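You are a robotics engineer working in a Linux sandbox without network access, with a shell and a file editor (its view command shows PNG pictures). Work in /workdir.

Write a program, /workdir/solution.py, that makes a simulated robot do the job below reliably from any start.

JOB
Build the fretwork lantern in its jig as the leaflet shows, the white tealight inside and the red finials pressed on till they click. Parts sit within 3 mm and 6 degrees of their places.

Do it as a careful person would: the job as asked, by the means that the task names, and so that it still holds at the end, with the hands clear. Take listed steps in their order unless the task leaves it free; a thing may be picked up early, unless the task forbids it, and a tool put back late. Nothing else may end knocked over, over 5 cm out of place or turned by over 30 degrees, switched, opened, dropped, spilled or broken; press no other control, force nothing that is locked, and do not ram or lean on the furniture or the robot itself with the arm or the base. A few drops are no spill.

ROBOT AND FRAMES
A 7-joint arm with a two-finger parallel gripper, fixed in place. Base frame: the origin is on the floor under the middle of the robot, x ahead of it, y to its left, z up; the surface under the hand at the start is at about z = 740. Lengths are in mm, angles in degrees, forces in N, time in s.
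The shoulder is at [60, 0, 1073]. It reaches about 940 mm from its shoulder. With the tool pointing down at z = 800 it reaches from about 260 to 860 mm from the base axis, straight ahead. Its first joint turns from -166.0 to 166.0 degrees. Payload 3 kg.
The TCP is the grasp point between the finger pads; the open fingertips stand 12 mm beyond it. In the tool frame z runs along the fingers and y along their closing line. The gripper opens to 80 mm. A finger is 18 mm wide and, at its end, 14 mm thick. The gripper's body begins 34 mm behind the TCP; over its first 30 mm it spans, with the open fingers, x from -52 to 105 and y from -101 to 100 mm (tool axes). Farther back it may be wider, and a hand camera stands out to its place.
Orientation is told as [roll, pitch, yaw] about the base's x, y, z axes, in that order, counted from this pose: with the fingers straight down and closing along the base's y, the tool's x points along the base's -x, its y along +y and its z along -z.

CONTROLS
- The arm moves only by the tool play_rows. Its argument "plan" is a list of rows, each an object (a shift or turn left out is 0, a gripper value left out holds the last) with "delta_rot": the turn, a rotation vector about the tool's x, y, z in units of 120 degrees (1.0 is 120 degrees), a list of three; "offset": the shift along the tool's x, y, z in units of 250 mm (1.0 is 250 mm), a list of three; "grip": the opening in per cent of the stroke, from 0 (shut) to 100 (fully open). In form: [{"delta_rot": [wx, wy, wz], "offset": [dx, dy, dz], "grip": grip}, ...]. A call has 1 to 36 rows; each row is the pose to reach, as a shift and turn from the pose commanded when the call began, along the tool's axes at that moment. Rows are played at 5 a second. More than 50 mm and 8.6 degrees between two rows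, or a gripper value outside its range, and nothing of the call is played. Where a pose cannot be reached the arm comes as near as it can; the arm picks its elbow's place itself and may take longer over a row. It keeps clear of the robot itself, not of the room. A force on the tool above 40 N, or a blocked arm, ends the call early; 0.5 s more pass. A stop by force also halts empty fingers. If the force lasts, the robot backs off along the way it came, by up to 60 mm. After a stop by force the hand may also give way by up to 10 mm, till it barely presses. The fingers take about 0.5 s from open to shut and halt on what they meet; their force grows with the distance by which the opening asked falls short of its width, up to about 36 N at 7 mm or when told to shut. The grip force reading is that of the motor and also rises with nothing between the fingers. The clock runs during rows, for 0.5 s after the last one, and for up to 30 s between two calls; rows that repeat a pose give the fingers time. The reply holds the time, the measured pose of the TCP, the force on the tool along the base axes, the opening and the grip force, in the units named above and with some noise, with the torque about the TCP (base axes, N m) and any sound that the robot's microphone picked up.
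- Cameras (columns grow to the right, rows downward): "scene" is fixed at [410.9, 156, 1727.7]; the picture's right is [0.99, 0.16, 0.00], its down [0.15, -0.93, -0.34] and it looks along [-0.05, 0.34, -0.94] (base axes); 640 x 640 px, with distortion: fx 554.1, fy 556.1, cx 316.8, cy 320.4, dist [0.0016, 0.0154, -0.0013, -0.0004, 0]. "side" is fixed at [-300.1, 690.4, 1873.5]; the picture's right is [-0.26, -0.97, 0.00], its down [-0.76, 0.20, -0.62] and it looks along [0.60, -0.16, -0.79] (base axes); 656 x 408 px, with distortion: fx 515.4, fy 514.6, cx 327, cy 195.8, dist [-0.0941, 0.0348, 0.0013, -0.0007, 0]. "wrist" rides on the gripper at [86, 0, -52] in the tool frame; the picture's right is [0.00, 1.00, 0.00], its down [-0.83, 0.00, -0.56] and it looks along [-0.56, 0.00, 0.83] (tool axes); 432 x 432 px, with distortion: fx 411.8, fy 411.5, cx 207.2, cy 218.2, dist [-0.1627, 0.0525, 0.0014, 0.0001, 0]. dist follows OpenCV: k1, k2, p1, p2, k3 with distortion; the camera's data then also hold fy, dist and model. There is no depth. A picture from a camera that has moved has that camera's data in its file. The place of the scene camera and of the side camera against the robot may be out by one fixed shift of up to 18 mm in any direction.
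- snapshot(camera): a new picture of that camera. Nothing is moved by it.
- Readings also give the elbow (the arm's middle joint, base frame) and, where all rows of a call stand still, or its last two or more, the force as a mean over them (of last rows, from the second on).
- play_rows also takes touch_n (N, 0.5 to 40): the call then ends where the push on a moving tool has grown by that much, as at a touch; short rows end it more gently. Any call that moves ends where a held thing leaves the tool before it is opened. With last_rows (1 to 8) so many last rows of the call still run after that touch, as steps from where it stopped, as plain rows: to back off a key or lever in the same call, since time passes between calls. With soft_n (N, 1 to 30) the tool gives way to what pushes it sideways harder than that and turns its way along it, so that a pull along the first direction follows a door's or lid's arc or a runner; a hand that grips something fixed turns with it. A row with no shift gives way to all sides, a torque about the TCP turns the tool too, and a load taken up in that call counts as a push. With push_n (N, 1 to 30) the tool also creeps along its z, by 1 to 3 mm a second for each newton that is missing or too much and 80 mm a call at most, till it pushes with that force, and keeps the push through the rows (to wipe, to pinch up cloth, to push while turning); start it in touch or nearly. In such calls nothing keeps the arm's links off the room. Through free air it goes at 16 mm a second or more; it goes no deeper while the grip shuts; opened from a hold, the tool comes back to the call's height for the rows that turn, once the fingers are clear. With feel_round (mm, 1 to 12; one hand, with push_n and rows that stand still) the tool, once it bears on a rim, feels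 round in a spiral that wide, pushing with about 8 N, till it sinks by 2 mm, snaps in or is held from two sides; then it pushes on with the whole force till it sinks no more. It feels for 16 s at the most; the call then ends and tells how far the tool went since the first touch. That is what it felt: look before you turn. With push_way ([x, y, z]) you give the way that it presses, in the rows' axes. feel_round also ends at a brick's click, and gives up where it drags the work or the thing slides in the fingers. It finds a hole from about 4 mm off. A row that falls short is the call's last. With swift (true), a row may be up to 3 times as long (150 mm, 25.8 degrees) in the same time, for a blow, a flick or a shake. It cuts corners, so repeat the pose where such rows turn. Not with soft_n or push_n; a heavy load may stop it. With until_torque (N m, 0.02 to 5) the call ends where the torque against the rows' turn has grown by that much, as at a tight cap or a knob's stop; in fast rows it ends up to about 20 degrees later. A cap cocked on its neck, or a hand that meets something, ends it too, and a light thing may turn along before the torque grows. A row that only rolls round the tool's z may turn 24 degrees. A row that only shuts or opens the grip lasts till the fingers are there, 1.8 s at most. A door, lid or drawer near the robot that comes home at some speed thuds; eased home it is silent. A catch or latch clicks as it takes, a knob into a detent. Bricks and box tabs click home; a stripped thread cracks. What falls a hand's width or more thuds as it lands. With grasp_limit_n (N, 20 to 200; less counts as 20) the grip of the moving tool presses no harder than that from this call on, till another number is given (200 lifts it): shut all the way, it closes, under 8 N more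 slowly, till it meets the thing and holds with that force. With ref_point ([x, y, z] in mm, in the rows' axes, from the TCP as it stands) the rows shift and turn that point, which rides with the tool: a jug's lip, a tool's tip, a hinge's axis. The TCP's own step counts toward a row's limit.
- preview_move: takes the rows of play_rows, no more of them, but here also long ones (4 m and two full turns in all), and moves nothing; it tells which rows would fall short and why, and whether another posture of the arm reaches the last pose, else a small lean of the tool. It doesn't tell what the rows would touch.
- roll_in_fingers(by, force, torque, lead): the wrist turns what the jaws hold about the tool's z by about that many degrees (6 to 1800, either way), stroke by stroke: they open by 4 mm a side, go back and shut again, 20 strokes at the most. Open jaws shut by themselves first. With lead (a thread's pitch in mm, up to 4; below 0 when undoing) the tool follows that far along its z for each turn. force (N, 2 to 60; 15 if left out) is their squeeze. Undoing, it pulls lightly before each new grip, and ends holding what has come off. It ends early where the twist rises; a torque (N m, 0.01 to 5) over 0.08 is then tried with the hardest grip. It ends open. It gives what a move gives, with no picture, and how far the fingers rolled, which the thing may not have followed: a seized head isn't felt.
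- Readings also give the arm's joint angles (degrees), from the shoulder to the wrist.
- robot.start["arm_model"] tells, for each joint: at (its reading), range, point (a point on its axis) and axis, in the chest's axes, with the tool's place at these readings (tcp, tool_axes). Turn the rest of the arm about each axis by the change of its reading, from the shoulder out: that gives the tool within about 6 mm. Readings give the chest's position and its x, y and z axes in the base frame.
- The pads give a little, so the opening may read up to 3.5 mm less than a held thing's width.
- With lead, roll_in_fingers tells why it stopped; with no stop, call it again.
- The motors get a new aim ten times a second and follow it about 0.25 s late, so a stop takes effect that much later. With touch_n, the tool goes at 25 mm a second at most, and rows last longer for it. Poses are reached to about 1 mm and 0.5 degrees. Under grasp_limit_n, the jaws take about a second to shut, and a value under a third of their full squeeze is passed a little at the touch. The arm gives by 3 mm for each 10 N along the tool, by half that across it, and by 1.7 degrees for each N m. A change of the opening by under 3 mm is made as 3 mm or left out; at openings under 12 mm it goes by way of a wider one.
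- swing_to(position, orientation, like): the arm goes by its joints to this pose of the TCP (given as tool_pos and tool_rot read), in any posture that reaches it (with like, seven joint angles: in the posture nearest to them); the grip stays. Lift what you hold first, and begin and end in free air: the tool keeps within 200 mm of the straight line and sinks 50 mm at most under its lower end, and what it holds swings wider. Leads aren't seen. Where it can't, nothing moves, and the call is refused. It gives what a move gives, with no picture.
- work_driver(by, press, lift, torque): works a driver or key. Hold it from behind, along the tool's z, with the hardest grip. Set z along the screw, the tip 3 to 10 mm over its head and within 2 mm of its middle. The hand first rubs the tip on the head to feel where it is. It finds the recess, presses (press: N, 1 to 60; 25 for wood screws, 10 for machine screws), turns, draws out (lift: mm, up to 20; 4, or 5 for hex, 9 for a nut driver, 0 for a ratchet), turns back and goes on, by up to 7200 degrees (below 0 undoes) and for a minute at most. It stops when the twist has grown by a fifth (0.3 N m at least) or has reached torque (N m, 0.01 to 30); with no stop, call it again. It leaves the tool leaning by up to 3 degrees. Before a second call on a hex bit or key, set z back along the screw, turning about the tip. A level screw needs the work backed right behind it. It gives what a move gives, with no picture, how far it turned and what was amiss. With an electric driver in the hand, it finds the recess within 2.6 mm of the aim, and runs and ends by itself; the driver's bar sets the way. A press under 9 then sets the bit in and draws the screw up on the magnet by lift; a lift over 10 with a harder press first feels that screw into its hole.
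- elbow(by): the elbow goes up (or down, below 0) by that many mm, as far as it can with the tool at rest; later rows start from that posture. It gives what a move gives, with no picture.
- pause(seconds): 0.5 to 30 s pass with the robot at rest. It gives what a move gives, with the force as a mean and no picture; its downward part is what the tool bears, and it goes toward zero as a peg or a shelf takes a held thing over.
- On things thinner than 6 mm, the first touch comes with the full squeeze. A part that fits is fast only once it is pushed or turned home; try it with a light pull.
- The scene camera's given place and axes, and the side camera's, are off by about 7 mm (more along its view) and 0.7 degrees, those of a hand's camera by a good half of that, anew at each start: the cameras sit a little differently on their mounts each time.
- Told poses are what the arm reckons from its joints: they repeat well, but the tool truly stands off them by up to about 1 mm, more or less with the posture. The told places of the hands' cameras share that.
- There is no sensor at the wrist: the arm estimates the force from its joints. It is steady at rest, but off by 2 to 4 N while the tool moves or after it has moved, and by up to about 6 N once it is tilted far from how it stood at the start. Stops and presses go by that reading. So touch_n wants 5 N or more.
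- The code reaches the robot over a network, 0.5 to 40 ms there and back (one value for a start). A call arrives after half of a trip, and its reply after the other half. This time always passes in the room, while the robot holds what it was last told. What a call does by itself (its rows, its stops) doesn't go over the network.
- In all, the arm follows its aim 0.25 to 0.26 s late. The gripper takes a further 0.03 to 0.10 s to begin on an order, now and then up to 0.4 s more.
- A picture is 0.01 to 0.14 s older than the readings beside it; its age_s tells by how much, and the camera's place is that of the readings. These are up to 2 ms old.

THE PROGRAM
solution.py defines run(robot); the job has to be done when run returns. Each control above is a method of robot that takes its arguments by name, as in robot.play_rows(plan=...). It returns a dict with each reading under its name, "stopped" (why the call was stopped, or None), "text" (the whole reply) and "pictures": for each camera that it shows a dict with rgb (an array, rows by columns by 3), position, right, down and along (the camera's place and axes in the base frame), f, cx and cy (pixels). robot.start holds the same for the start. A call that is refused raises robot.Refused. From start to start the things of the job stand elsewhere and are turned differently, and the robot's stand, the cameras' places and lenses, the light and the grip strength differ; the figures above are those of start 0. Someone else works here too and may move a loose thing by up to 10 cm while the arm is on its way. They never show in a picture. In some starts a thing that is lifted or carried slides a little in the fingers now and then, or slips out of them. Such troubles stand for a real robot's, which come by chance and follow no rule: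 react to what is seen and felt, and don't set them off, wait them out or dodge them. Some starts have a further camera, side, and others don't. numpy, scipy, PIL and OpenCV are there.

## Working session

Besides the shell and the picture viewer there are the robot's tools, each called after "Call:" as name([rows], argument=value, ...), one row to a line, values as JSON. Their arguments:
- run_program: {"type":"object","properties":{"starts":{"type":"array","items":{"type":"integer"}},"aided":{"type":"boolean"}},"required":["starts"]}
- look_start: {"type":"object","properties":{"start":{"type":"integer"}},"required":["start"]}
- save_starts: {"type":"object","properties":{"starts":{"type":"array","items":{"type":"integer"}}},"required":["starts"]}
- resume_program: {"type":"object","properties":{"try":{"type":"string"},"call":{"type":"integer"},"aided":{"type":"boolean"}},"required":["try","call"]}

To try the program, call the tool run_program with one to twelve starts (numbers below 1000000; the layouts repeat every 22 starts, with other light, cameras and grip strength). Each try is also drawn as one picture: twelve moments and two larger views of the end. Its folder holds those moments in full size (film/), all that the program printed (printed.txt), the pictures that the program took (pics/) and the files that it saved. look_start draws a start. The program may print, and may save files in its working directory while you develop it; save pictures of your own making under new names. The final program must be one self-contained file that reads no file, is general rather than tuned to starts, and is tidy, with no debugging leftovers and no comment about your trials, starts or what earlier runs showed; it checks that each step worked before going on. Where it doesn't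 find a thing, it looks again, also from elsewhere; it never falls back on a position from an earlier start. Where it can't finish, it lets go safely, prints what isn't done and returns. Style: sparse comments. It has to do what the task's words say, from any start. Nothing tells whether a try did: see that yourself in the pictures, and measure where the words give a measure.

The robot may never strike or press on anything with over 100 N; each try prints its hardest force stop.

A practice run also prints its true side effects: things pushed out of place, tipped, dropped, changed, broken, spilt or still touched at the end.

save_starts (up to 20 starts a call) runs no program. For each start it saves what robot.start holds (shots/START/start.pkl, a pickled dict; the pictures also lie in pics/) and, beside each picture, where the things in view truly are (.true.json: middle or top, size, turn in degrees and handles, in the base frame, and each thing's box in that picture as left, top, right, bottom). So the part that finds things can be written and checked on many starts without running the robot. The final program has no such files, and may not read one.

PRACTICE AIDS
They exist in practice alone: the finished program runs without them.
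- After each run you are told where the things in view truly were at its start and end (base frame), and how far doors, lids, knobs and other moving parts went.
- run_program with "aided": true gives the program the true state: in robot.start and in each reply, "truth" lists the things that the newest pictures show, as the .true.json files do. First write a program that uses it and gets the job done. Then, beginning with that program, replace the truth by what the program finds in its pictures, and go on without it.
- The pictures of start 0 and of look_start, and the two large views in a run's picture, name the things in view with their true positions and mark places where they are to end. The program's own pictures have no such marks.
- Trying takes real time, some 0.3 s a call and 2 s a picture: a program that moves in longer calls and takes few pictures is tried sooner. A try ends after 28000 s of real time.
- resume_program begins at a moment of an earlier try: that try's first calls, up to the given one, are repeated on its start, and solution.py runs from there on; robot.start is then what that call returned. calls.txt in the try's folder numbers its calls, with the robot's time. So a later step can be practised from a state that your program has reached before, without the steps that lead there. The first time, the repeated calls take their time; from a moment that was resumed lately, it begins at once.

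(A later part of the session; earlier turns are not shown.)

```bash
cd /workdir; cat src/75_grasp.py src/85_mend.py
```

```text
# ---------------------------------------------------------------- grasps

class Grasp:
    """A pose of the tool, the opening to come with, the width to expect, and a cost.

    With the tool aside of the part, one finger sweeps the part in. It is let go by the drop above its place.
    """

    def __init__(self, centred, width, play, cost, aside=0, drop=0):
        self.centred, self.pose, self.drop = centred, centred + aside * centred.R[:, 1], drop
        self.width, self.opening, self.cost = width, width + 2 * (play + abs(aside)), cost
        self.up = unit(Z - centred.R[2, 1] * centred.R[:, 1])


def over(point, yaw, pitch, floor, roll=0, reach=0):
    """The tool straight over the point, its fingers, which reach so far to each side, just touching the floor's height."""
    R = tool(yaw, pitch, roll)
    return Pose([point[0], point[1], floor + np.abs(R[2]) @ (9, reach, 12)], R)


def grasps(part):
    pose, middle = part.pose, part.middle
    if part.shape is TEALIGHT:
        return [Grasp(over(middle, yaw, pitch, pose.p[2] + 6.5), 38, 6, 0.3 * abs(pitch), drop=2)
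                for yaw in range(0, 360, 10) for pitch in (0, 15, 28, 38, 47, -15, -26)]
    if part.shape is POST and pose.R[2, 2] < 0.9:
        return [Grasp(over(pose([0, 0, 85]), heading(pose.R[:, 2]), pitch, middle[2] - 8.5), 20, 5, 45 - pitch) for pitch in (45, 40)]
    if part.shape is POST:
        return [Grasp(over(pose.p, pose.yaw + yaw, 0, pose.p[2] + POST_HEIGHT - 18), 20, 5, 0) for yaw in (0, 90, 180, 270)]
    if part.shape is PANEL and pose.R[2, 2] < 0.9:
        return [Grasp(over(pose([0, 0, 90]), heading(pose.R[:, 2]), 45, middle[2] + 20), 4, 7, 0)]
    if part.shape is PANEL:
        return [Grasp(over(pose([x, 0, 0]), pose.yaw + yaw, pitch, pose.p[2] + 78), 4, 7, 0.2 * abs(x) + 0.5 * abs(pitch), drop=0.4 * abs(pitch))
                for yaw in (0, 180) for x in (0, 12, -12, 24, -24) for pitch in (0, 8, -8, 16, 24, 32)]
    if part.shape is ROOF:
        return [Grasp(over(middle, pose.yaw + yaw, pitch, pose.p[2] + ROOF_THICK + 2.5), 46.5, 5,
                      0.5 * abs(pitch) + 0.2 * abs(wrap(yaw - 45, 90))) for yaw in range(0, 360, 15) for pitch in (0, 15, -15, 28)]
    if pose.R[2, 2] > 0.9:
        return [Grasp(over(pose.p, yaw, pitch, pose.p[2] + 1.3), 19.5, 4, 0.1 * abs(pitch + 25), drop=2)
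                for yaw in range(0, 360, 20) for pitch in (-25, 0, 20)]
    return [Grasp(over(pose([0, 0, 11]), heading(pose.R[:, 2]), pitch, middle[2] - 8.5), 19.5, 5, 0.2 * abs(pitch - 40), drop=6)
            for pitch in (40, 45, 32, 25)]


@functools.cache
def lying_grasps():
    """Grasps of a finial that lies along x, from the point 10 mm along it and the lowest level for the fingertips."""
    found = []
    for yaw, pitch in itertools.product(range(0, 360, 5), (0, 12, 24, 34, 44, -12, -22)):
        skew = abs(wrap(yaw, 180))
        width, centre = np.interp(skew, (0, 30, 45, 90), (19.5, 24, 25.5, 25)), np.interp(skew, (0, 90), (-1, 2.5))
        cost = np.interp(skew, (0, 15, 45, 75, 90), (0, 4, 25, 16, 8)) + 0.15 * abs(pitch)
        ways = [(0, 0, 0, 3), (0, 3.7, 0, 3), (7, 0, 0, 3), (-7, 0, 0, 3), (0, 1, 12, 3), (0, 1, -12, 3), (0, 1, 20, 3), (0, 1, -20, 3)]
        for roll, rise, aside, play in ways + [(0, 0, 0, 1.5), (0, 3.7, 0, 1.5), (7, 2, 0, 1.5), (-7, 2, 0, 1.5)] * (skew <= 20):
            pose = over(centre * X, yaw, pitch, rise, roll, width / 2 + 17)
            found.append((pose, width, play, cost + abs(roll) + rise + 0.7 * abs(aside) + 6 * (3 - play), aside))
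    return found


def loose_grasps(part):
    """Any way to take a finial that is good enough to lay it down elsewhere."""
    if part.pose.R[2, 2] > 0.9:
        return grasps(part)
    frame = Pose(part.pose(10 * Z), Rz(heading(part.pose.R[:, 2]))).at_height(part.middle[2] - 8.5)
    return [Grasp(frame @ pose, *rest) for pose, *rest in lying_grasps()]


def any_grasps(part, table):
    """Ways to take a part however it lies."""
    round_about = [Rz(yaw) @ X for yaw in range(0, 180, 15)]
    points, ways_across, width, most_lean = {
        TEALIGHT: ([8.5 * Z, 14.5 * Z], round_about, 38, 180),
        POST: (np.outer((94, 85, 60, 35, 10), Z), (X, Y), 20, 180),
        PANEL: (mirrored((8, 90), (30, 90), (32, 70), (32, 50), (32, 30), (30, 10), (8, 10)), [Y], 4, 180),
        ROOF: ([25 * Z], round_about, 46.5, 12),
        FINIAL: ([10 * Z], round_about, 19.5, 180)}[part.shape]
    found = []
    for across in np.vstack([ways_across, np.negative(ways_across)]) @ part.pose.R.T:
        roll, down = np.degrees(np.arcsin(min(abs(across[2]), 1))), unit(across[2] * across - Z + 1e-9)
        for pitch in np.arange(-45, 46, 11.25) if roll < 60 else ():
            R = np.c_[np.cross(across, down), across, down] @ turn(pitch * Y)
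            if -R[:, 2] @ part.pose.R[:, 2] >= np.cos(np.radians(most_lean)) - 1e-6:
                found += [Grasp(Pose(point - rise * down, R), width, play, 0.1 * (abs(pitch) + roll + i) + 0.6 * rise + 6 - play)
                          for i, point in enumerate(part.pose(points)) for rise in (0, 3.5, 7) for play in (6, 3)]
    if not found:
        return []
    p, R = as_arrays([grasp.pose for grasp in found])
    free = np.minimum(clearance(carried(BODY, p, R), part.boxes()) - 2, clearance(fingers(p, R, [g.opening for g in found]), [table_top(table)]))
    return [grasp for grasp, gap in zip(found, free) if gap > 0.8]


def telltales(shape, eye):
    """The edges by which a tealight or a finial shows how it sits in the fingers."""
    if shape is TEALIGHT:
        return circle([0, 0, 17], 19.1, DARKER, 96) + circle([0, 0, 17], 18.5, LIGHTER, 48)
    outline, rim = silhouette(shape.pieces, eye, shape.change, 1.0), circle([0, 0, 0], 9.5, ANY, 48)
    return outline + rim[rim.facing(eye) > 0.2] + circle([0, 0, 0], 4, (1, 0, 0)) if eye[2] < 0 else outline


def slip(view, shape, hold):
    """How far a held part has slid along the fingers, and whether it has tipped between them."""
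    slides = np.arange(-15, 50) / 3
    shifts = (slides[:, None, None] * Z + np.outer((-0.4, 0, 0.4), Y)).reshape(-1, 3) @ view.hand.R.T
    scores = []
    for tilt in (0, -20, -14, 14, 20) if shape is FINIAL else (0,):
        pose = view.hand @ Pose(R=turn(tilt * Y)) @ hold
        edges = telltales(shape, pose.inv()(view.pose.p)).placed(pose)
        scores.append(len(edges) * response(view, edges, shifts, 1.2).reshape(-1, 3).max(1))
    upright = scores[0]
    slid = upright.max() > 1.2 * upright[np.abs(slides) < 1.2].max()
    note("slip", None, slides[upright.argmax()], upright.max(), upright[np.abs(slides) < 1.2].max(), np.max(scores, 1))
    return slides[upright.argmax()] * slid, np.max(scores) > 1.25 * upright.max()


# ---------------------------------------------------------------- putting things right

def pushes(part, site, left):
    """Ways to push a part along, about so far left of its middle: the tool behind it, the direction, and a cost."""
    shape, flattest = part.shape, min(part.pose.R.T, key=lambda axis: abs(axis[2]))
    points = part.pose(PANEL_POINTS if shape is PANEL else np.vstack(shape.pieces))
    lines = list(itertools.product(heading(flattest) + np.arange(0, 360, 30 if shape in (TEALIGHT, FINIAL) else 90),
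                                   (0, 8, -8) + (16, -16) * (shape is POST)))
    if shape is PANEL and not left and part.middle[2] > site.p[2] + 6:
        # Between the jig and the racks it may be free to slide only along them.
        lines += itertools.product(site.yaw + vec(0, 180), range(-32, 33, 8))
    for bearing, off in lines:
        way, (along, across, _) = Rz(bearing) @ X, ((points - part.middle) @ Rz(bearing)).T
        met = (np.abs(across - left - off) < 14) | (shape is not PANEL)
        if met.mean() > 0.15:
            rear = along[met].min()
            behind = part.middle + (rear - 21) * way + (left + off) * np.cross(Z, way)
            floor = max(points[met & (along < rear + 20), 2].min(), site.p[2]) + 1.2
            for yaw, pitch in itertools.product(range(0, 360, 30), (0, 20, 28, 35, -20)):
                if not pitch or yaw % 180 == 90 or shape is not PANEL:
                    yield over(behind, bearing + yaw, pitch, floor), way, 0.3 * abs(pitch) + 15 * (yaw % 90 > 0) + abs(off)


def arc(wall, yaw, length, angles):
    """The tool's poses in which the edge of a fingertip turns a panel up about its foot at the wall."""
    return [wall @ Pose([14 + length * np.cos(a) + 2.5 * np.sin(a), 0, 12 + length * np.sin(a) + 1.2 * np.cos(a)], tool(yaw))
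            for a in np.radians(angles)]


class Mender(Handler):
    """Finds parts that have got away, and brings them to where they can be taken the right way."""

    def survey(self, side=1, tidy=True):
        self.stand_aside(side)
        view = self.arm.overview()
        self.bench.survey(view, tidy)
        return view

    def look_for(self, shape, near, overview, guesses=()):
        """Looks from all sides for a part that the bench does not know. Gives it, or None."""
        bench, pose = self.bench, None
        views, spot = [bench.weigh(overview, shape)], vec(*near[:2], bench.table + 40)
        for distance, yaws in ((390, (0, 120, 240)), (290, (45, 135, 225, 315)), (240, (0, 90, 180, 270))):
            for yaw in yaws:
                view = self.view_of(spot, distance, (5, 20, -10), (yaw, yaw - 25, yaw + 25))
                views += [bench.weigh(view, shape)] if view else []
            share, pose = track_down(views, shape, bench.site, [*guesses, *filter(None, [pose])])
            note("looked for", None, shape.name, share, pose and bench.site.inv()(pose(shape.middle)), pose and (bench.site.R.T @ pose.R)[:, 2])
            if share > 0.55 and len(views) > 4 and np.linalg.norm(pose(shape.middle) - spot) < 60:
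                poses = alike(shape, right_way_up(views, pose) if shape is PANEL else pose)
                return Part(shape, min(poses, key=lambda pose: pose.R[2, 0]), 1.0, astray=True)
            if share > 0.25:
                spot = pose(shape.middle)

    def find_again(self, part, near):
        bench, overview = self.bench, self.survey(tidy=False)
        bench.parts = [other for other in bench.parts if other is not part]
        found = part.shape in bench.missing() and self.look_for(part.shape, near, overview, [part.pose])
        if found:
            bench.parts.append(part if part.same_as(found) else found)

    def recover(self):
        """Frees the hand and finds afresh the part that it was busy with."""
        self.let_go()
        if self.busy:
            near = self.arm.pose.p
            self.arm.move(self.arm.pose.at_height(max(near[2], self.bench.table + 200)))
            self.find_again(self.busy, near)
            self.busy = None

    def read_grooves(self, post):
        """Turns the post's pose so that its grooves face +x and +y."""
        view = self.view_of(post.pose([0, 0, POST_HEIGHT]), 160, (34, 20))
        if not view:
            raise Mishap("a post's grooves cannot be seen")
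        post.pose = locate(view, PEG, [post.pose], post.pose + POST_HEIGHT * Z, 4, (5, 5, 0.01, 0.01, 0.01, 0.01))[1]
        spots = [[(Rz(yaw) @ vec(x, y, POST_HEIGHT)) for x in (7, 8.5) for y in ys] for ys in ((-2, 0, 2), (6, 7, 8)) for yaw in (0, 90, 180, 270)]
        rgb = np.log(view.sample(view.project(post.pose(spots))) + 4)
        odd = np.abs((rgb[:4] - np.median(rgb[4:], axis=(0, 1))) @ np.array([[3, -3, 0], [0.3, 0.3, 0]]).T).sum(2).mean(1)
        note("grooves", post, odd)
        post.pose = post.pose @ Pose(R=Rz(90 * (odd + np.roll(odd, -1)).argmax()))

    def ways_to_take(self, part):
        return any_grasps(part, self.bench.table) if part.astray else loose_grasps(part) if part.shape is FINIAL else grasps(part)

    def lay_aside(self, part):
        """Moves a part to a free spot where it can be taken the right way. False if there is no way."""
        bench, shape = self.bench, part.shape
        obstacles, rest = bench.obstacles(part) + [LANTERN.placed(bench.base)], Pose() if part.built else AT_REST[shape]
        poses = [bench.site @ Pose([x, y, 0], Rz(yaw)) @ rest
                 for x in (-140, -175, -210, -245) for y in range(-240, 241, 40) for yaw in range(0, 360, 45)]
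        wanted = [box.placed(other.pose, 90) for other in bench.parts if other.astray and other is not part for box in other.shape.boxes]
        room = clearance(carried(shape.boxes, *as_arrays(poses)), obstacles + wanted)
        laid = [Part(shape, pose, 0) for pose, gap in zip(poses, room) if gap > 28]
        if not laid:
            return False
        cost = self.judge([grasps(option)[0].pose for option in laid], 45, obstacles)[1]
        cost += 0.02 * np.array([np.linalg.norm(option.middle - part.middle) for option in laid])
        plan = self.pick(part, self.ways_to_take, [laid[i].pose for i in np.argsort(cost)[:16] if np.isfinite(cost[i])])
        if plan:
            self.set_down(*plan, 25)
            part.astray, self.busy = part.astray and shape not in LOOSE, None
        return bool(plan)

    def put_in_rack(self, part):
        """Stands a post or a panel in a free place of its rack. False if there is no way."""
        bench = self.bench
        places, depth = (POST_PLACES, TENON) if part.shape is POST else (PANEL_PLACES, SLOT_DEPTH)
        poses = [pose for place in places for pose in alike(part.shape, bench.site @ place)]
        room = clearance(carried(part.shape.boxes, *as_arrays(poses)), [box for other in bench.parts if other is not part for box in other.boxes()])
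        if self.put_in(part, self.ways_to_take, [pose for pose, gap in zip(poses, room) if gap > 5], depth) is None:
            return False
        if part.shape is POST:
            self.read_grooves(part)
        part.astray, self.busy = False, None
        return True

    def push(self, part, start, q, shift):
        """Comes down beside the part with shut fingers and pushes it. False if it met something on the way."""
        arm, self.busy = self.arm, part
        self.tried.append(start)
        arm.grip(0)
        self.travel(start + 65 * Z, q)
        if not arm.move(start + 4 * Z, step=5, touch_n=7):
            raise Mishap(f"the fingers met something beside the {part.shape.name}")
        arm.settle(start + 4 * Z, within=0.3)
        if not arm.move(start, step=0.8, touch_n=7):
            start = arm.pose + 0.8 * Z
            arm.move(start)
        note("push", part, self.bench.site.inv()(start.p), self.bench.site.R.T @ shift, np.round(arm.reply["tool_rot"]))
        return arm.move(start + shift, step=3, touch_n=7)

    def shove(self, part, badness, left=0, blind=0):
        """Pushes a part to where its place is least bad; for the blind stretch it may meet things. False if no push helps."""
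        obstacles, steps = self.bench.obstacles(part), np.arange(0, 181, 20)
        starts, ways, cost = zip(*pushes(part, self.bench.site, left))
        shifts = (np.array(ways)[:, None] * steps[:, None]).reshape(-1, 3)
        q, tight = self.judge([start + step * way for start, way in zip(starts, ways) for step in steps], 0, obstacles)
        q, tight = q.reshape(len(starts), -1, 7), tight.reshape(len(starts), -1)
        moved = carried(part.shape.boxes, part.pose.p + shifts + 3 * Z, np.tile(part.pose.R, (len(shifts), 1, 1)))
        tight[(clearance(moved, obstacles).reshape(tight.shape) < -2) & (steps > blind)] = np.inf
        tight[:, 1:][np.abs(np.diff(q, axis=1)).max(2) > 30] = np.inf
        p, R = as_arrays(starts)
        tight[(clearance(carried(BODY, p, R), part.boxes()) < 12) | (clearance(fingers(p, R, 0), part.boxes()) < 0)] = np.inf
        tight[sum(np.linalg.norm(p - old.p, axis=1) < 12 for old in self.tried) > 1] = np.inf
        outside = distances(part.middle + shifts, [WORK_AREA.placed(self.bench.site)]).reshape(tight.shape)
        tight[outside > outside[:, :1] + 1] = np.inf
        gain = (badness(part.middle[None]) - badness(part.middle + shifts)).reshape(tight.shape)
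        cost = np.maximum.accumulate(tight, 1) + np.vstack(np.add(cost, self.staleness(starts)))
        worth = np.where(gain > 8, gain - 0.05 * steps - 0.5 * cost, -np.inf)
        i, k = np.unravel_index(worth.argmax(), worth.shape)
        if np.isinf(worth[i, k]):
            return False
        self.push(part, starts[i], q[i, 0], (steps[k] + 8) * ways[i])
        self.arm.move(self.arm.pose + -5 * ways[i])
        self.recover()
        return True

    def make_room(self, part):
        """Pushes a part away from other things, within easy reach. False if no push helps."""
        obstacles = self.bench.obstacles(part)
        return self.shove(part, lambda points: (np.abs(np.hypot(*points.T[:2]) - 560) - 130).clip(0) - distances(points, obstacles).clip(0, 120))

    def jog(self, part):
        """Gives a part that is stuck a short push, whichever way the hand can get at it."""
        return self.shove(part, lambda points: np.abs(np.linalg.norm(points - part.middle, axis=1) - 20), blind=20)

    def side_to_raise(self, part, wall):
        """The hand's turn and posture in which it can raise a panel at that wall, or None."""
        for yaw in (90, 270):
            q, cost = self.judge(arc(wall, yaw, 170, [0]) + arc(wall, yaw, 85, range(0, 91, 10)), 0, self.bench.obstacles(part))
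            if np.isfinite(cost).all() and np.abs(np.diff(q[:, 6])).max() < 90:
                return yaw, q[0]

    def raise_panel(self, part):
        """Works a panel that lies flat toward the end of a rack, and there turns it up on edge. False if there is no way."""
        site, zones, skew = self.bench.site, [], wrap(part.pose.yaw - self.bench.site.yaw, 90)
        for wall, half in RACK_ENDS:
            ahead, aside, height = (site @ wall).inv()(part.middle)
            here = site @ wall @ Pose([0, aside, 0])
            side = 0 < ahead < 122 and abs(aside) < half - 6 and height < 6 and abs(skew) < 22 and self.side_to_raise(part, here)
            if side:
                return self.turn_up(part, here, *side, square=abs(skew) < 12)
            if self.side_to_raise(part, site @ wall):
                zones.append(Box([70, 20 - half, 0], [105, half - 20, 200], site @ wall))

        def off_lane(points):
            return 2 * distances(points, [LANE.placed(site)])

        def off_zone(points):
            return distances(points, zones) + off_lane(points)

        def unturned(points):
            return 2 * np.abs(np.linalg.norm(points - part.middle, axis=1) - 1.3 * abs(skew)) + 0.3 * off_zone(points)

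        if (part.middle[2] > self.bench.table + 6 or not zones) and self.shove(part, off_lane):
            return True
        return bool(zones) and (abs(skew) >= 22 and self.shove(part, unturned, 27 * np.sign(skew)) or self.shove(part, off_zone))

    def turn_up(self, part, wall, yaw, q, square):
        """Pushes a flat panel against the wall; if it lay square to that, goes on to stand it up there."""
        arm = self.arm
        start, end = (arc(wall, yaw, length, [0])[0] for length in (wall.inv()(part.pose(PANEL.pieces[0]))[:, 0].max() + 8, 80))
        self.push(part, start, q, end.p - start.p)
        length = wall.inv()(arm.pose.p)[0] - 14
        note("at wall", part, length, wrap(part.pose.yaw - wall.yaw, 90))
        if square and length < 103:
            arm.move(*arc(wall, yaw, length - 1.3, np.arange(2.5, 91, 2.5)), rest=2)
            arm.move(arm.aim + 6 * Z, step=1)
        else:
            arm.move(arm.pose + 5 * wall.R[:, 0])
        self.recover()
        return True

    def put_right(self, part):
        """Brings a part nearer to a pose from which it can be built in. False if there is no way."""
        if self.lay_aside(part) if part.shape in LOOSE else self.put_in_rack(part) or self.lay_aside(part) and self.put_in_rack(part):
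            return True
        if part.shape is POST and any(not post.astray and post.near(part) for post in self.bench.waiting(POST)):
            # It may come free once its neighbours have left the rack.
            return False
        return self.raise_panel(part) if part.shape is PANEL else self.make_room(part)
```

```bash
cd /workdir; cat src/90_job.py; cat dev/debug.py dev/same.py dev/lim.py; cat w/t29.py w/t30.py w/t31.py w/sub.py w/ed.py | head -150
```

```text
# ---------------------------------------------------------------- the job

def turns(offset, yaws):
    return [Pose(offset, Rz(yaw)) for yaw in yaws]


# The parts in the leaflet's order, each with the poses on the base in which it may end, and how deep it enters.
PLAN = [(TEALIGHT, turns(RECESS * Z, range(0, 360, 30)), BASE_TOP - RECESS),
        *((POST, turns(Rz(yaw) @ vec(-SPAN, -SPAN, BASE_TOP), [yaw]), TENON) for yaw in (90, 0, 180, 270)),
        *((PANEL, turns(Rz(yaw) @ vec(SPAN, 0, BASE_TOP), (yaw + 90, yaw - 90)), POST_HEIGHT) for yaw in (-90, 0, 180, 90)),
        (ROOF, turns((BASE_TOP + POST_HEIGHT) * Z, (0, 90, 180, 270)), PEG_TOP - POST_HEIGHT),
        *((FINIAL, turns([i * SPAN, j * SPAN, BASE_TOP + POST_HEIGHT + ROOF_THICK], range(0, 360, 15)), 12) for i, j in CORNERS)]


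class Builder(Mender):
    """Works through the plan."""

    def __init__(self, robot):
        super().__init__(robot)
        self.hopeless = []

    @property
    def progress(self):
        return sum(part.built for part in self.bench.parts) if self.bench else 0

    def begin(self):
        for side in (1, -1):
            self.stand_aside(side)
            view = self.arm.overview()
            self.bench = Bench.seen_in(view)
            if self.bench:
                break
        else:
            raise Mishap("the jig is not to be seen")
        self.bench.stock()
        self.bench.survey(view)
        self.calibrate()
        self.bench.stock()
        for post in self.bench.waiting(POST):
            self.read_grooves(post)
        self.survey()

    def comb(self):
        """Looks over the table from close by as long as a loose part is missing."""
        for x, y in ((110, 0), (60, 220), (0, 440), (-220, 330), (-220, 110), (-220, -110), (-220, -330), (0, -440), (60, -220), (240, -330)):
            view = set(LOOSE) & set(self.bench.missing()) and self.view_of(self.bench.site([x, y, 0]), 380)
            if view:
                self.bench.search(view)

    def find(self, shape):
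        """The loose parts of that kind. If none is known, it looks again, and then from close by."""
        bench = self.bench
        for side in (1, -1):
            if not bench.waiting(shape):
                self.survey(side, tidy=False)
        if not bench.waiting(shape):
            self.comb()
        for y in (0, 250):
            if not bench.waiting(shape):
                bench.parts += filter(None, [self.look_for(shape, bench.site([0, y, 0]), self.survey(tidy=False))])
        if not bench.waiting(shape):
            raise Trouble(f"a {shape.name} is nowhere to be seen")
        return bench.waiting(shape)[::1 if shape in LOOSE else -1]

    def take_down(self, part):
        """Takes the lantern apart again until a part beside it can be moved. False if there is no point in that."""
        bench = self.bench
        if self.progress < 2 or bench.count(FINIAL) or part in self.hopeless or np.linalg.norm(part.middle - bench.base.p) > 250:
            return False
        note("take down", part, self.progress)
        for shape, places, _ in PLAN[1:self.progress][::-1]:
            last = min(bench.parts, key=lambda other: np.linalg.norm(other.middle - bench.base(places[0](shape.middle))))
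            if not (shape is not ROOF and self.put_in_rack(last) or shape is not POST and self.lay_aside(last)):
                break
            if self.put_right(part):
                return True
        self.hopeless.append(part)
        return True

    def on_base(self, part):
        return clearance(carried(part.shape.boxes, *as_arrays([part.pose])), [LANTERN.placed(self.bench.base, -8)])[0] < 0

    def dislodge(self, part):
        """The last means for a stray part that holds up the work."""
        return part.shape is POST and self.make_room(part) or self.take_down(part) or self.jog(part)

    def shut_in(self, effort):
        """The finials that could not be taken with that effort once the lantern stands."""
        later = self.bench.fixtures() + self.bench.others + [LANTERN.placed(self.bench.base)]
        return [part for part in self.bench.waiting(FINIAL) if not any(cost < effort for cost, *_ in self.rank(loose_grasps(part), later))]

    def free_finials(self):
        for part in self.shut_in(25):
            note("shut in", part, self.bench.site.inv()(part.middle))
            self.lay_aside(part)
        for _ in range(4):
            if not any(self.put_right(part) or self.take_down(part) for part in self.shut_in(np.inf)):
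                break

    def build_next(self):
        """Builds in the part that is due; first it sees to those gone astray, and makes room where none can be taken."""
        moved = []
        for _ in range(24):
            shape, places, depth = PLAN[self.progress]
            parts = [part for part in self.bench.waiting(PANEL) if shape is POST and self.on_base(part)] or self.find(shape)
            if shape is TEALIGHT and parts[0].same_as(Part(shape, self.bench.base @ places[0], 0)):
                parts[0].built, parts[0].astray = True, False
                return
            if any(self.put_right(part) for part in self.bench.parts if part.astray):
                continue
            if any(self.build_in(part, [self.bench.base @ place for place in places], depth) for part in parts if not part.astray):
                return
            near = [other for kind in LOOSE[::-1] for other in self.bench.waiting(kind) if other not in moved and any(map(other.near, parts))]
            moved.append(next(filter(self.lay_aside, near), None) or next(filter(self.make_room, near), None))
            if not moved[-1] and not any(self.dislodge(part) for part in parts if part.astray):
                self.find_again(parts[0], parts[0].middle)
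                raise Mishap(f"no {shape.name} can be taken")
        raise Trouble(f"no {shape.name} can be brought to where it can be taken")

    def advance(self):
        """Builds in one more part. Each stage begins with a look at the whole table."""
        if self.progress == len(PLAN):
            return
        if self.progress and not self.bench.count(FINIAL):
            if not self.bench.count(PLAN[self.progress][0]):
                self.survey(tidy=not self.bench.missing())
                self.comb()
            self.free_finials()
        self.build_next()

    def persist(self, step):
        """Does the step; after a mishap it frees the hand, looks afresh and takes it up again."""
        for attempt in range(12):
            try:
                if attempt:
                    self.recover()
                return step()
            except (Mishap, self.arm.robot.Refused) as mishap:
                note("MISHAP", None, str(mishap))
                note("look", self.held)
                last = mishap
        raise Trouble(last)

    def build(self):
        self.persist(self.begin)
        for _ in range(4 * len(PLAN)):
            self.persist(self.advance)
        if self.progress < len(PLAN):
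            raise Trouble("the work does not get on")


def run(robot):
    builder = Builder(robot)
    try:
        builder.build()
    except Exception as trouble:
        note("trace")
        print(f"Stopped: {trouble}. Not built in: {', '.join(shape.name for shape, *_ in PLAN[builder.progress:])}.")
    for finish in (builder.let_go, builder.stand_aside):
            finish()


# ---- dev only
import pickle, time, traceback, sys, resource
np.set_printoptions(suppress=True, precision=2, linewidth=220)
LOG = []; B = [None]; T0 = time.time(); OUT = open('notes.txt', 'w')
def say(*a):
    print(*a, file=OUT, flush=True)
def _truth(part, near):
    t = [x for x in (LAST[0] or []) if part.shape.name in x['name']]
    return min(t, key=lambda x: np.linalg.norm(np.array(x['centre']) - near), default=None)
LAST = [None]
def rel(a, b):
    d = a.inv() @ b
    return np.r_[d.p, turn_of(d.R)]
def note(what, part=None, *a):
    b = B[0]; arm = b.arm
    if what == 'trace': return say(traceback.format_exc())
    if what == 'look':
        arm.look(); t = _truth(part, arm.pose.p) if part else None
        if t: say(f"{arm.reply['clock']:6.1f} #{len(LOG)-1} look {part.shape.name} w {arm.width}", arm.pose.inv()(t['centre']).round(1), t['tilt'])
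        return
    s = f"{arm.reply['clock']:6.1f} #{len(LOG)-1} {what} {part.shape.name if part else ''}"
    if LOG: LOG[-1].setdefault('notes', []).append((what, part.shape.name if part else None, [(x.p, x.R) if isinstance(x, Pose) else x for x in a if not isinstance(x, Grasp)], (part.pose.p, part.pose.R) if part else None))
    if what == 'spot':
        t = _truth(part, a[1](part.shape.middle))
        say(s, f'{a[0]:.2f}', 'moved', a[1].p - part.pose.p, np.round(part.pose.gap(a[1])[1], 1), 'site', b.bench.site.inv()(a[1].p), ('true', np.array(t['centre']) - a[1](part.shape.middle)) if t else '')
    elif what == 'hold':
        if a[0]: say(s, 'SLID', a[0])
    elif what == 'check':
        say(s, f'{a[0]:.2f}', a[2])
    elif what == 'grip':
        say(s, a[0], 'F', arm.reply['grasp_force'], arm.force, 'err', rel(a[1].pose, arm.pose), 'rot', np.round(arm.reply['tool_rot']), 'q', arm.q.round())
    else:
        say(s, *a, 'z', round(arm.pose.p[2], 1), 'F', arm.force, 'STOP' if arm.stopped else '')
_look, _over, _read = Arm.look, Arm.overview, Arm.read
def look(self):
    rep = self.robot.snapshot(camera='wrist'); LAST[0] = rep.get('truth')
    class R: snapshot = staticmethod(lambda camera: rep)
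    robot, self.robot = self.robot, R
    try: v = _look(self)
    finally: self.robot = robot
    b = B[0]
    LOG.append(dict(pic=rep['pictures']['wrist'], truth=rep.get('truth'), cam=(v.pose.p, v.pose.R), hand=(v.hand.p, v.hand.R), told=(v.told.p, v.told.R), joints=v.joints, width=self.width, hidden=v.hidden.copy(),
                    held=b.held.shape.name if b.held else None, hold=(b.hold.p, b.hold.R) if b.held else None, clock=self.reply['clock']))
    return v
def overview(self, camera='scene'):
    rep = self.robot.snapshot(camera=camera); LAST[0] = rep.get('truth')
    LOG.append(dict(pic=rep['pictures'][camera], truth=rep.get('truth'), scene=True, clock=self.reply['clock']))
    return View(rep['pictures'][camera])
KEYS = {'heard', 'mean force', "joints allow a turn about the tool's z of", 'stopped', 'text', 'clock', 'tool_pos', 'tool_rot', 'contact_force', 'wrist_torque', 'width', 'grasp_force', 'joint angles', 'elbow', 'chest position', 'chest axes', 'pictures', 'arm_model', 'truth', 'taken', 'stops so far'}
def read(self, reply):
    _read(self, reply); self.force = np.array(reply["contact_force"], float)
    extra = {k: v for k, v in reply.items() if k not in KEYS and not k.startswith('stopped in')}
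    if extra or reply.get('heard') or (self.stopped and 'as much as was asked' not in str(self.stopped)): say(f"{reply['clock']:6.1f}    >>", str(self.stopped)[:90], extra, reply.get('heard'), 'z', round(self.pose.p[2], 1), 'F', self.force, 'w', self.width)
Arm.look, Arm.overview, Arm.read = look, overview, read
_init, _cal = Mover.__init__, Mover.calibrate
def init(self, robot):
    B[0] = self; _init(self, robot)
def calibrate(self):
    _cal(self); say('mount', rel(MOUNT, self.arm.mount), 'je', self.arm.joint_error, 'site', self.bench.site.p, round(self.bench.site.yaw, 2), 'base', rel(self.bench.site, self.bench.base))
Mover.__init__, Mover.calibrate = init, calibrate
_run = run
def run(robot):
    try: _run(robot)
    except Exception: say(traceback.format_exc()); print(traceback.format_exc()[-600:])
    b = B[0]
    print('clock', b.arm.reply['clock'], 'real', round(time.time() - T0), 'MB', resource.getrusage(0).ru_maxrss // 1000)
    pickle.dump(dict(log=LOG, site=(b.bench.site.p, b.bench.site.R) if b.bench else None, base=(b.bench.base.p, b.bench.base.R) if b.bench else None), open('log.pkl', 'wb'))
_look_for = Builder.look_for
def look_for(self, shape, near, overview, *g):
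    n0 = len(LOG)
    for t in LAST[0] or []:
        if shape.name in t['name'] and all(np.linalg.norm(p.middle - t['centre']) > 8 for p in self.bench.parts): say('   true', t['name'], self.bench.site.inv()(t['centre']).round(), t['tilt'], round(wrap(t['yaw'] - self.bench.site.yaw)))
    b = self.bench
    LOG[-1].setdefault('hunts', []).append(dict(shape=shape.name, near=near, first=n0, eye=(b.eye.p, b.eye.R), leaflet=(b.leaflet.p, b.leaflet.R), others=[(o.pose.p, o.pose.R, o.half) for o in b.others],
        parts=[(p.shape.name, p.pose.p, p.pose.R, p.slack, p.built) for p in b.parts]))
    h = LOG[-1]['hunts'][-1]
    found = _look_for(self, shape, near, overview, *g); pose = found and found.pose
    h['last'] = len(LOG)
    if pose:
        t = _truth(Part(shape, pose, 0), pose(shape.middle))
        if t: say('   FOUND err', np.array(t['centre']) - pose(shape.middle), 'tilt', t['tilt'], round(np.degrees(np.arccos(pose.R[2, 2])), 1))
    return found
Builder.look_for = look_for

# ---- dev: same calls as the final build, state dumps
LIMIT = [1e9]; CALLS = [0]; STATES = {}
class Counting:
    def __init__(s, r): s.r, s.start, s.Refused = r, r.start, r.Refused
    def __getattr__(s, k):
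        f = getattr(s.r, k)
        def g(**a):
            if B[0] is not None and hasattr(B[0], 'arm') and B[0].arm.reply['clock'] > LIMIT[0]: raise SystemError('limit')
            CALLS[0] += 1
            return f(**a)
        return g
def PL(p): return p and (p.p.tolist(), p.R.tolist())
def dump_state(b):
    e = b.bench; ix = lambda p: next((i for i, q in enumerate(e.parts) if q is p), None)
    return dict(arm_model=b.arm.robot.start['arm_model'], mount=PL(b.arm.mount), je=b.arm.joint_error.tolist(), site=PL(e.site), eye=PL(e.eye), leaflet=PL(e.leaflet), base=PL(e.base),
        bearing=float(b.bearing), others=[(o.half.tolist(), PL(o.pose)) for o in e.others], parts=[(p.shape.name, PL(p.pose), p.slack, bool(p.astray), bool(p.built)) for p in e.parts],
        held=ix(b.held), busy=ix(b.busy), hold=PL(b.hold), gripped=b.gripped, source=None if b.source is None else b.source.tolist(), aim=PL(b.arm.aim), calls=CALLS[0],
        grasp=b.grasp and (PL(b.grasp.centred), float(b.grasp.width), float(b.grasp.drop)))
def restore(robot, st):
    robot.start.update(arm_model=st['arm_model'])
    b = Builder.__new__(Builder); B[0] = b
    b.arm = Arm(robot); b.tried = []; b.hopeless = []
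    b.arm.mount, b.arm.joint_error = Pose(*st['mount']), np.array(st['je']); b.arm.read(b.arm.reply); b.arm.aim = Pose(*st['aim'])
    e = b.bench = Bench(Pose(*st['site']), Pose(*st['eye']), Pose(*st['leaflet'])); e.base = Pose(*st['base']); b.bearing = st['bearing']
    e.others = [Box(-np.array(h), h, Pose(*p)) for h, p in st['others']]
    shapes = {s.name: s for s in KIT}
    for n, p, s, a, bu in st['parts']:
        e.parts.append(Part(shapes[n], Pose(*p), s, a)); e.parts[-1].built = bu
    b.held, b.busy = [None if st[k] is None else e.parts[st[k]] for k in ('held', 'busy')]
    b.hold, b.gripped, b.source = st['hold'] and Pose(*st['hold']), st['gripped'], st['source'] and np.array(st['source'])
    b.grasp = st['grasp'] and Grasp(Pose(*st['grasp'][0]), st['grasp'][1], 5, 0, drop=st['grasp'][2])
    CALLS[0] = st['calls']
    return b
_note = note
def note(what, part=None, *a):
    if what == 'look': return
    if what in ('MISHAP', 'lowered', 'grip', 'slip') and B[0].bench:
        STATES[CALLS[0]] = dump_state(B[0]); say('   call', CALLS[0], end='') if False else None
        pickle.dump(STATES, open('states.pkl', 'wb'))
    _note(what, part, *a, *(['call', CALLS[0]] if what in ('MISHAP', 'lowered', 'slip') else []))
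_run_all = run
def run(robot):
    _run_all(Counting(robot))
_persist = Builder.persist
MIS = [0]
_note2 = note
def note(what, part=None, *a):
    _note2(what, part, *a)
    if what == 'MISHAP' and 'can be taken' in a[0] or what == 'take down': LIMIT[0] = 0
from env import *
import json
from PIL import Image
TILTS=(0,-14,14,-20,20,-30,30,-45,45,-60,60)
def scores(view,hold,xs=(0,)):
    slides=np.arange(-15,50)/3; out=[]
    shifts=(slides[:,None,None]*Z+np.array([x*X+y*Y for x in xs for y in (-0.4,0,0.4)])).reshape(-1,3)@view.hand.R.T
    for tilt in TILTS:
        pose=view.hand@Pose(R=turn(tilt*Y))@hold
        e=telltales(FINIAL,pose.inv()(view.pose.p)).placed(pose); r=response(view,e,shifts,1.2).reshape(len(slides),-1).max(1)
        out.append((len(e)*r.max(),r.max(),slides[r.argmax()]))
    return np.array(out)
def filed(run,n,mount):
    j=json.load(open(f'/workdir/runs/{run}/pics/{n:03d}_wrist.json')); j['rgb']=np.array(Image.open(f'/workdir/runs/{run}/pics/{n:03d}_wrist.png').convert('RGB'))
    v=View(j); v.hand=v.pose@MOUNT.inv(); v.pose=v.hand@mount; return v
if __name__=='__main__':
  np.set_printoptions(precision=1,suppress=True,linewidth=200)
  st=list(pickle.load(open('/workdir/runs/060_start180/states.pkl','rb')).values())[-1]; mount=Pose(*st['mount'])
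  S=pickle.load(open('/workdir/runs/060_start178/states.pkl','rb'))[363]; hold=Pose(*S['hold']); print(hold.p,hold.R[:,2])
  for n in (447,473,518,592):
    v=filed('059_start180',n,mount); s=scores(v,hold); print(n,s[:,0],s[0,1].round(2),s[:,2])
  rows=[]
  for f in sorted(glob.glob('/workdir/runs/0[2-6]*/log.pkl')):
    try: D=pickle.load(open(f,'rb'))
    except Exception: continue
    for i,l in enumerate(D['log']):
        if l.get('held')=='finial' and any(n[0]=='slip' for n in l.get('notes',[])):
            v=View(l['pic'],Pose(*l['cam'])); v.hand=Pose(*l['hand']); s=scores(v,Pose(*l['hold'])); rows.append((f.split('/')[3],i,s))
  pickle.dump(rows,open('/workdir/w/cache/holds.pkl','wb')); print(len(rows))
  rows.sort(key=lambda r:-r[2][1:,0].max()/r[2][0,0])
  for r in rows[:14]: print(r[0],r[1],r[2][:,0],r[2][0,1].round(2),r[2][0,2].round(1))
  print(np.percentile([r[2][0,1] for r in rows],[0,1,2,5,10,50])*100)
from t8 import *
from t29 import filed
def from_state(st,lay,built=None):
    m=make(lay); b=m.bench=Bench(Pose(*st['site']), Pose(*st['eye']), Pose(*st['leaflet'])); b.base=Pose(*st['base']); m.bearing=st['bearing']
    b.others=[Box(-np.array(h), h, Pose(*p)) for h, p in st['others']]
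    shapes={s.name:s for s in KIT}
    for n,p,s,a,bu in st['parts']:
        b.parts.append(Part(shapes[n],Pose(*p),s,a and built is None)); b.parts[-1].built=bu and built is None
    for shape, places, _ in PLAN[:built or 0]:
        part=b.waiting(shape)[-1]; part.pose, part.slack, part.built = b.base@places[0], 0.5, True
    return m,b
def states(run): return pickle.load(open(f'/workdir/runs/{run}/states.pkl','rb'))
if __name__=='__main__':
    S=states('060_start180'); st=S[min(S)]; m,b=from_state(st,180%22,13); print(b.leaflet.p,b.leaflet.yaw)
    for ns in ((541,544,547,550,553,556,559),(664,667,670,673,676,679,682)):
        V=[filed('059_start180',n,Pose(*st['mount'])) for n in ns]; b.parts=[p for p in b.parts if p.built]
        for v in V: b.weigh(v,FINIAL)
        share,pose=track_down(V,FINIAL,b.site,[]); print(share,b.site.inv()(pose(FINIAL.middle)),b.site.R.T@pose.R[:,2])
        p=Part(FINIAL,pose,1.0,True); b.parts.append(p); why(m,p,any_grasps(p,b.table)); why(m,p,loose_grasps(p)); EV.clear(); print(m.put_right(p),EV)
from t30 import *
S=states('060_start179'); st=S[min(S)]
def panel179():
    m,b=from_state(st,179%22,8); p=b.waiting(PANEL)[0]; b.parts.remove(p)
    f='/workdir/w/cache/p179.pkl'
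    if not os.path.exists(f):
        V=[filed('059_start179',n,Pose(*st['mount'])) for n in (308,311,314,318,321,324,327)]
        for v in V: b.weigh(v,PANEL)
        share,pose=track_down(V,PANEL,b.site,[]); pose=right_way_up(V,pose); print(share); pickle.dump((pose.p,pose.R),open(f,'wb'))
    pose=Pose(*pickle.load(open(f,'rb'))); print(b.site.inv()(pose(PANEL.middle)),b.site.R.T@pose.R[:,2],b.site.R.T@pose.R[:,1])
    p=Part(PANEL,pose,1.0,True); b.parts.append(p); return m,b,p
if __name__=='__main__':
    m,b,p=panel179(); print(b.leaflet.p,b.leaflet.yaw); why(m,p,any_grasps(p,b.table)); EV.clear(); print(m.put_right(p),EV)
    m,b=from_state(S[237],179%22); p=[p for p in b.parts if p.astray][0]; print(b.site.inv()(p.pose([[0,0,-17],[0,0,122]])))
    why(m,p,any_grasps(p,b.table)); EV.clear(); print(m.put_right(p),EV)
    b.parts=[q for q in b.parts if q.shape is not PANEL]; why(m,p,any_grasps(p,b.table)); EV.clear(); print(m.put_right(p),EV)
def sub(f,a,b):
    f='/workdir/src/'+f if '/' not in f else f
    s=open(f).read(); assert s.count(a)==1,(f,s.count(a),a); open(f,'w').write(s.replace(a,b))
def between(f,a,b,new):
    f='/workdir/src/'+f if '/' not in f else f
    s=open(f).read(); i=s.index(a); j=s.index(b,i) if b else len(s); open(f,'w').write(s[:i]+new+s[j:])
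from sub import *
between('85_mend.py','def pushes(','def arc(','''def pushes(part, site, left):
    """Ways to push a part along, about so far left of its middle: the tool behind it, the direction, and a cost."""
    shape, flattest = part.shape, min(part.pose.R.T, key=lambda axis: abs(axis[2]))
    points = part.pose(PANEL_POINTS if shape is PANEL else np.vstack(shape.pieces))
    lines = list(itertools.product(heading(flattest) + np.arange(0, 360, 30 if shape in (TEALIGHT, FINIAL) else 90),
                                   (0, 8, -8) + (16, -16) * (shape is POST)))
    if shape is PANEL and not left and part.middle[2] > site.p[2] + 6:
        # Between the jig and the racks it may be free to slide only along them.
        lines += itertools.product(site.yaw + vec(0, 180), range(-32, 33, 8))
    for bearing, off in lines:
        way, (along, across, _) = Rz(bearing) @ X, ((points - part.middle) @ Rz(bearing)).T
        met = (np.abs(across - left - off) < 14) | (shape is not PANEL)
        if met.mean() > 0.15:
            rear = along[met].min()
            behind = part.middle + (rear - 21) * way + (left + off) * np.cross(Z, way)
            floor = max(points[met & (along < rear + 20), 2].min(), site.p[2]) + 1.2
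            for yaw, pitch in itertools.product(range(0, 360, 30), (0, 20, 28, 35, -20)):
                if not pitch or yaw % 180 == 90 or shape is not PANEL:
                    yield over(behind, bearing + yaw, pitch, floor), way, 0.3 * abs(pitch) + 15 * (yaw % 90 > 0) + abs(off)


''')
sub('40_kit.py','PANEL_RIM = ','PANEL_POINTS = ')
sub('40_kit.py','''LANE = Box([-225, -400, 0], [-185, 400, 200])
''','''LANE, WORK_AREA = Box([-225, -400, 0], [-185, 400, 200]), Box([-260, -340, 0], [160, 330, 200])
''')
sub('85_mend.py','''        tight[(clearance(carried(BODY, p, R), part.boxes()) < 12) | (clearance(fingers(p, R, 0), part.boxes()) < 0)] = np.inf
''','''        tight[(clearance(carried(BODY, p, R), part.boxes()) < 12) | (clearance(fingers(p, R, 0), part.boxes()) < 0)] = np.inf
        tight[sum(np.linalg.norm(p - old.p, axis=1) < 12 for old in self.tried) > 1] = np.inf
        outside = distances(part.middle + shifts, [WORK_AREA.placed(self.bench.site)]).reshape(tight.shape)
        tight[outside > outside[:, :1] + 1] = np.inf
''')
sub('85_mend.py','''        if not arm.move(start, step=5, touch_n=7):
            raise Mishap(f"the fingers met something beside the {part.shape.name}")
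        arm.settle(start)
''','''        if not arm.move(start + 4 * Z, step=5, touch_n=7):
            raise Mishap(f"the fingers met something beside the {part.shape.name}")
        arm.settle(start + 4 * Z, within=0.3)
        if not arm.move(start, step=0.8, touch_n=7):
            start = arm.pose + 0.8 * Z
            arm.move(start)
''')
sub('85_mend.py','''        if part.middle[2] > self.bench.table + 6 and self.shove(part, off_lane):
            return True
        return bool(zones) and (abs(skew) >= 22 and self.shove(part, unturned, 27 * np.sign(skew)) or self.shove(part, off_zone))
''','''        if (part.middle[2] > self.bench.table + 6 or not zones) and self.shove(part, off_lane):
            return True
        return bool(zones) and (abs(skew) >= 22 and self.shove(part, unturned, 27 * np.sign(skew)) or self.shove(part, off_zone))
''')
sub('90_job.py','[LANTERN.placed(self.bench.base)])[0] < 0','[LANTERN.placed(self.bench.base, -8)])[0] < 0')
```

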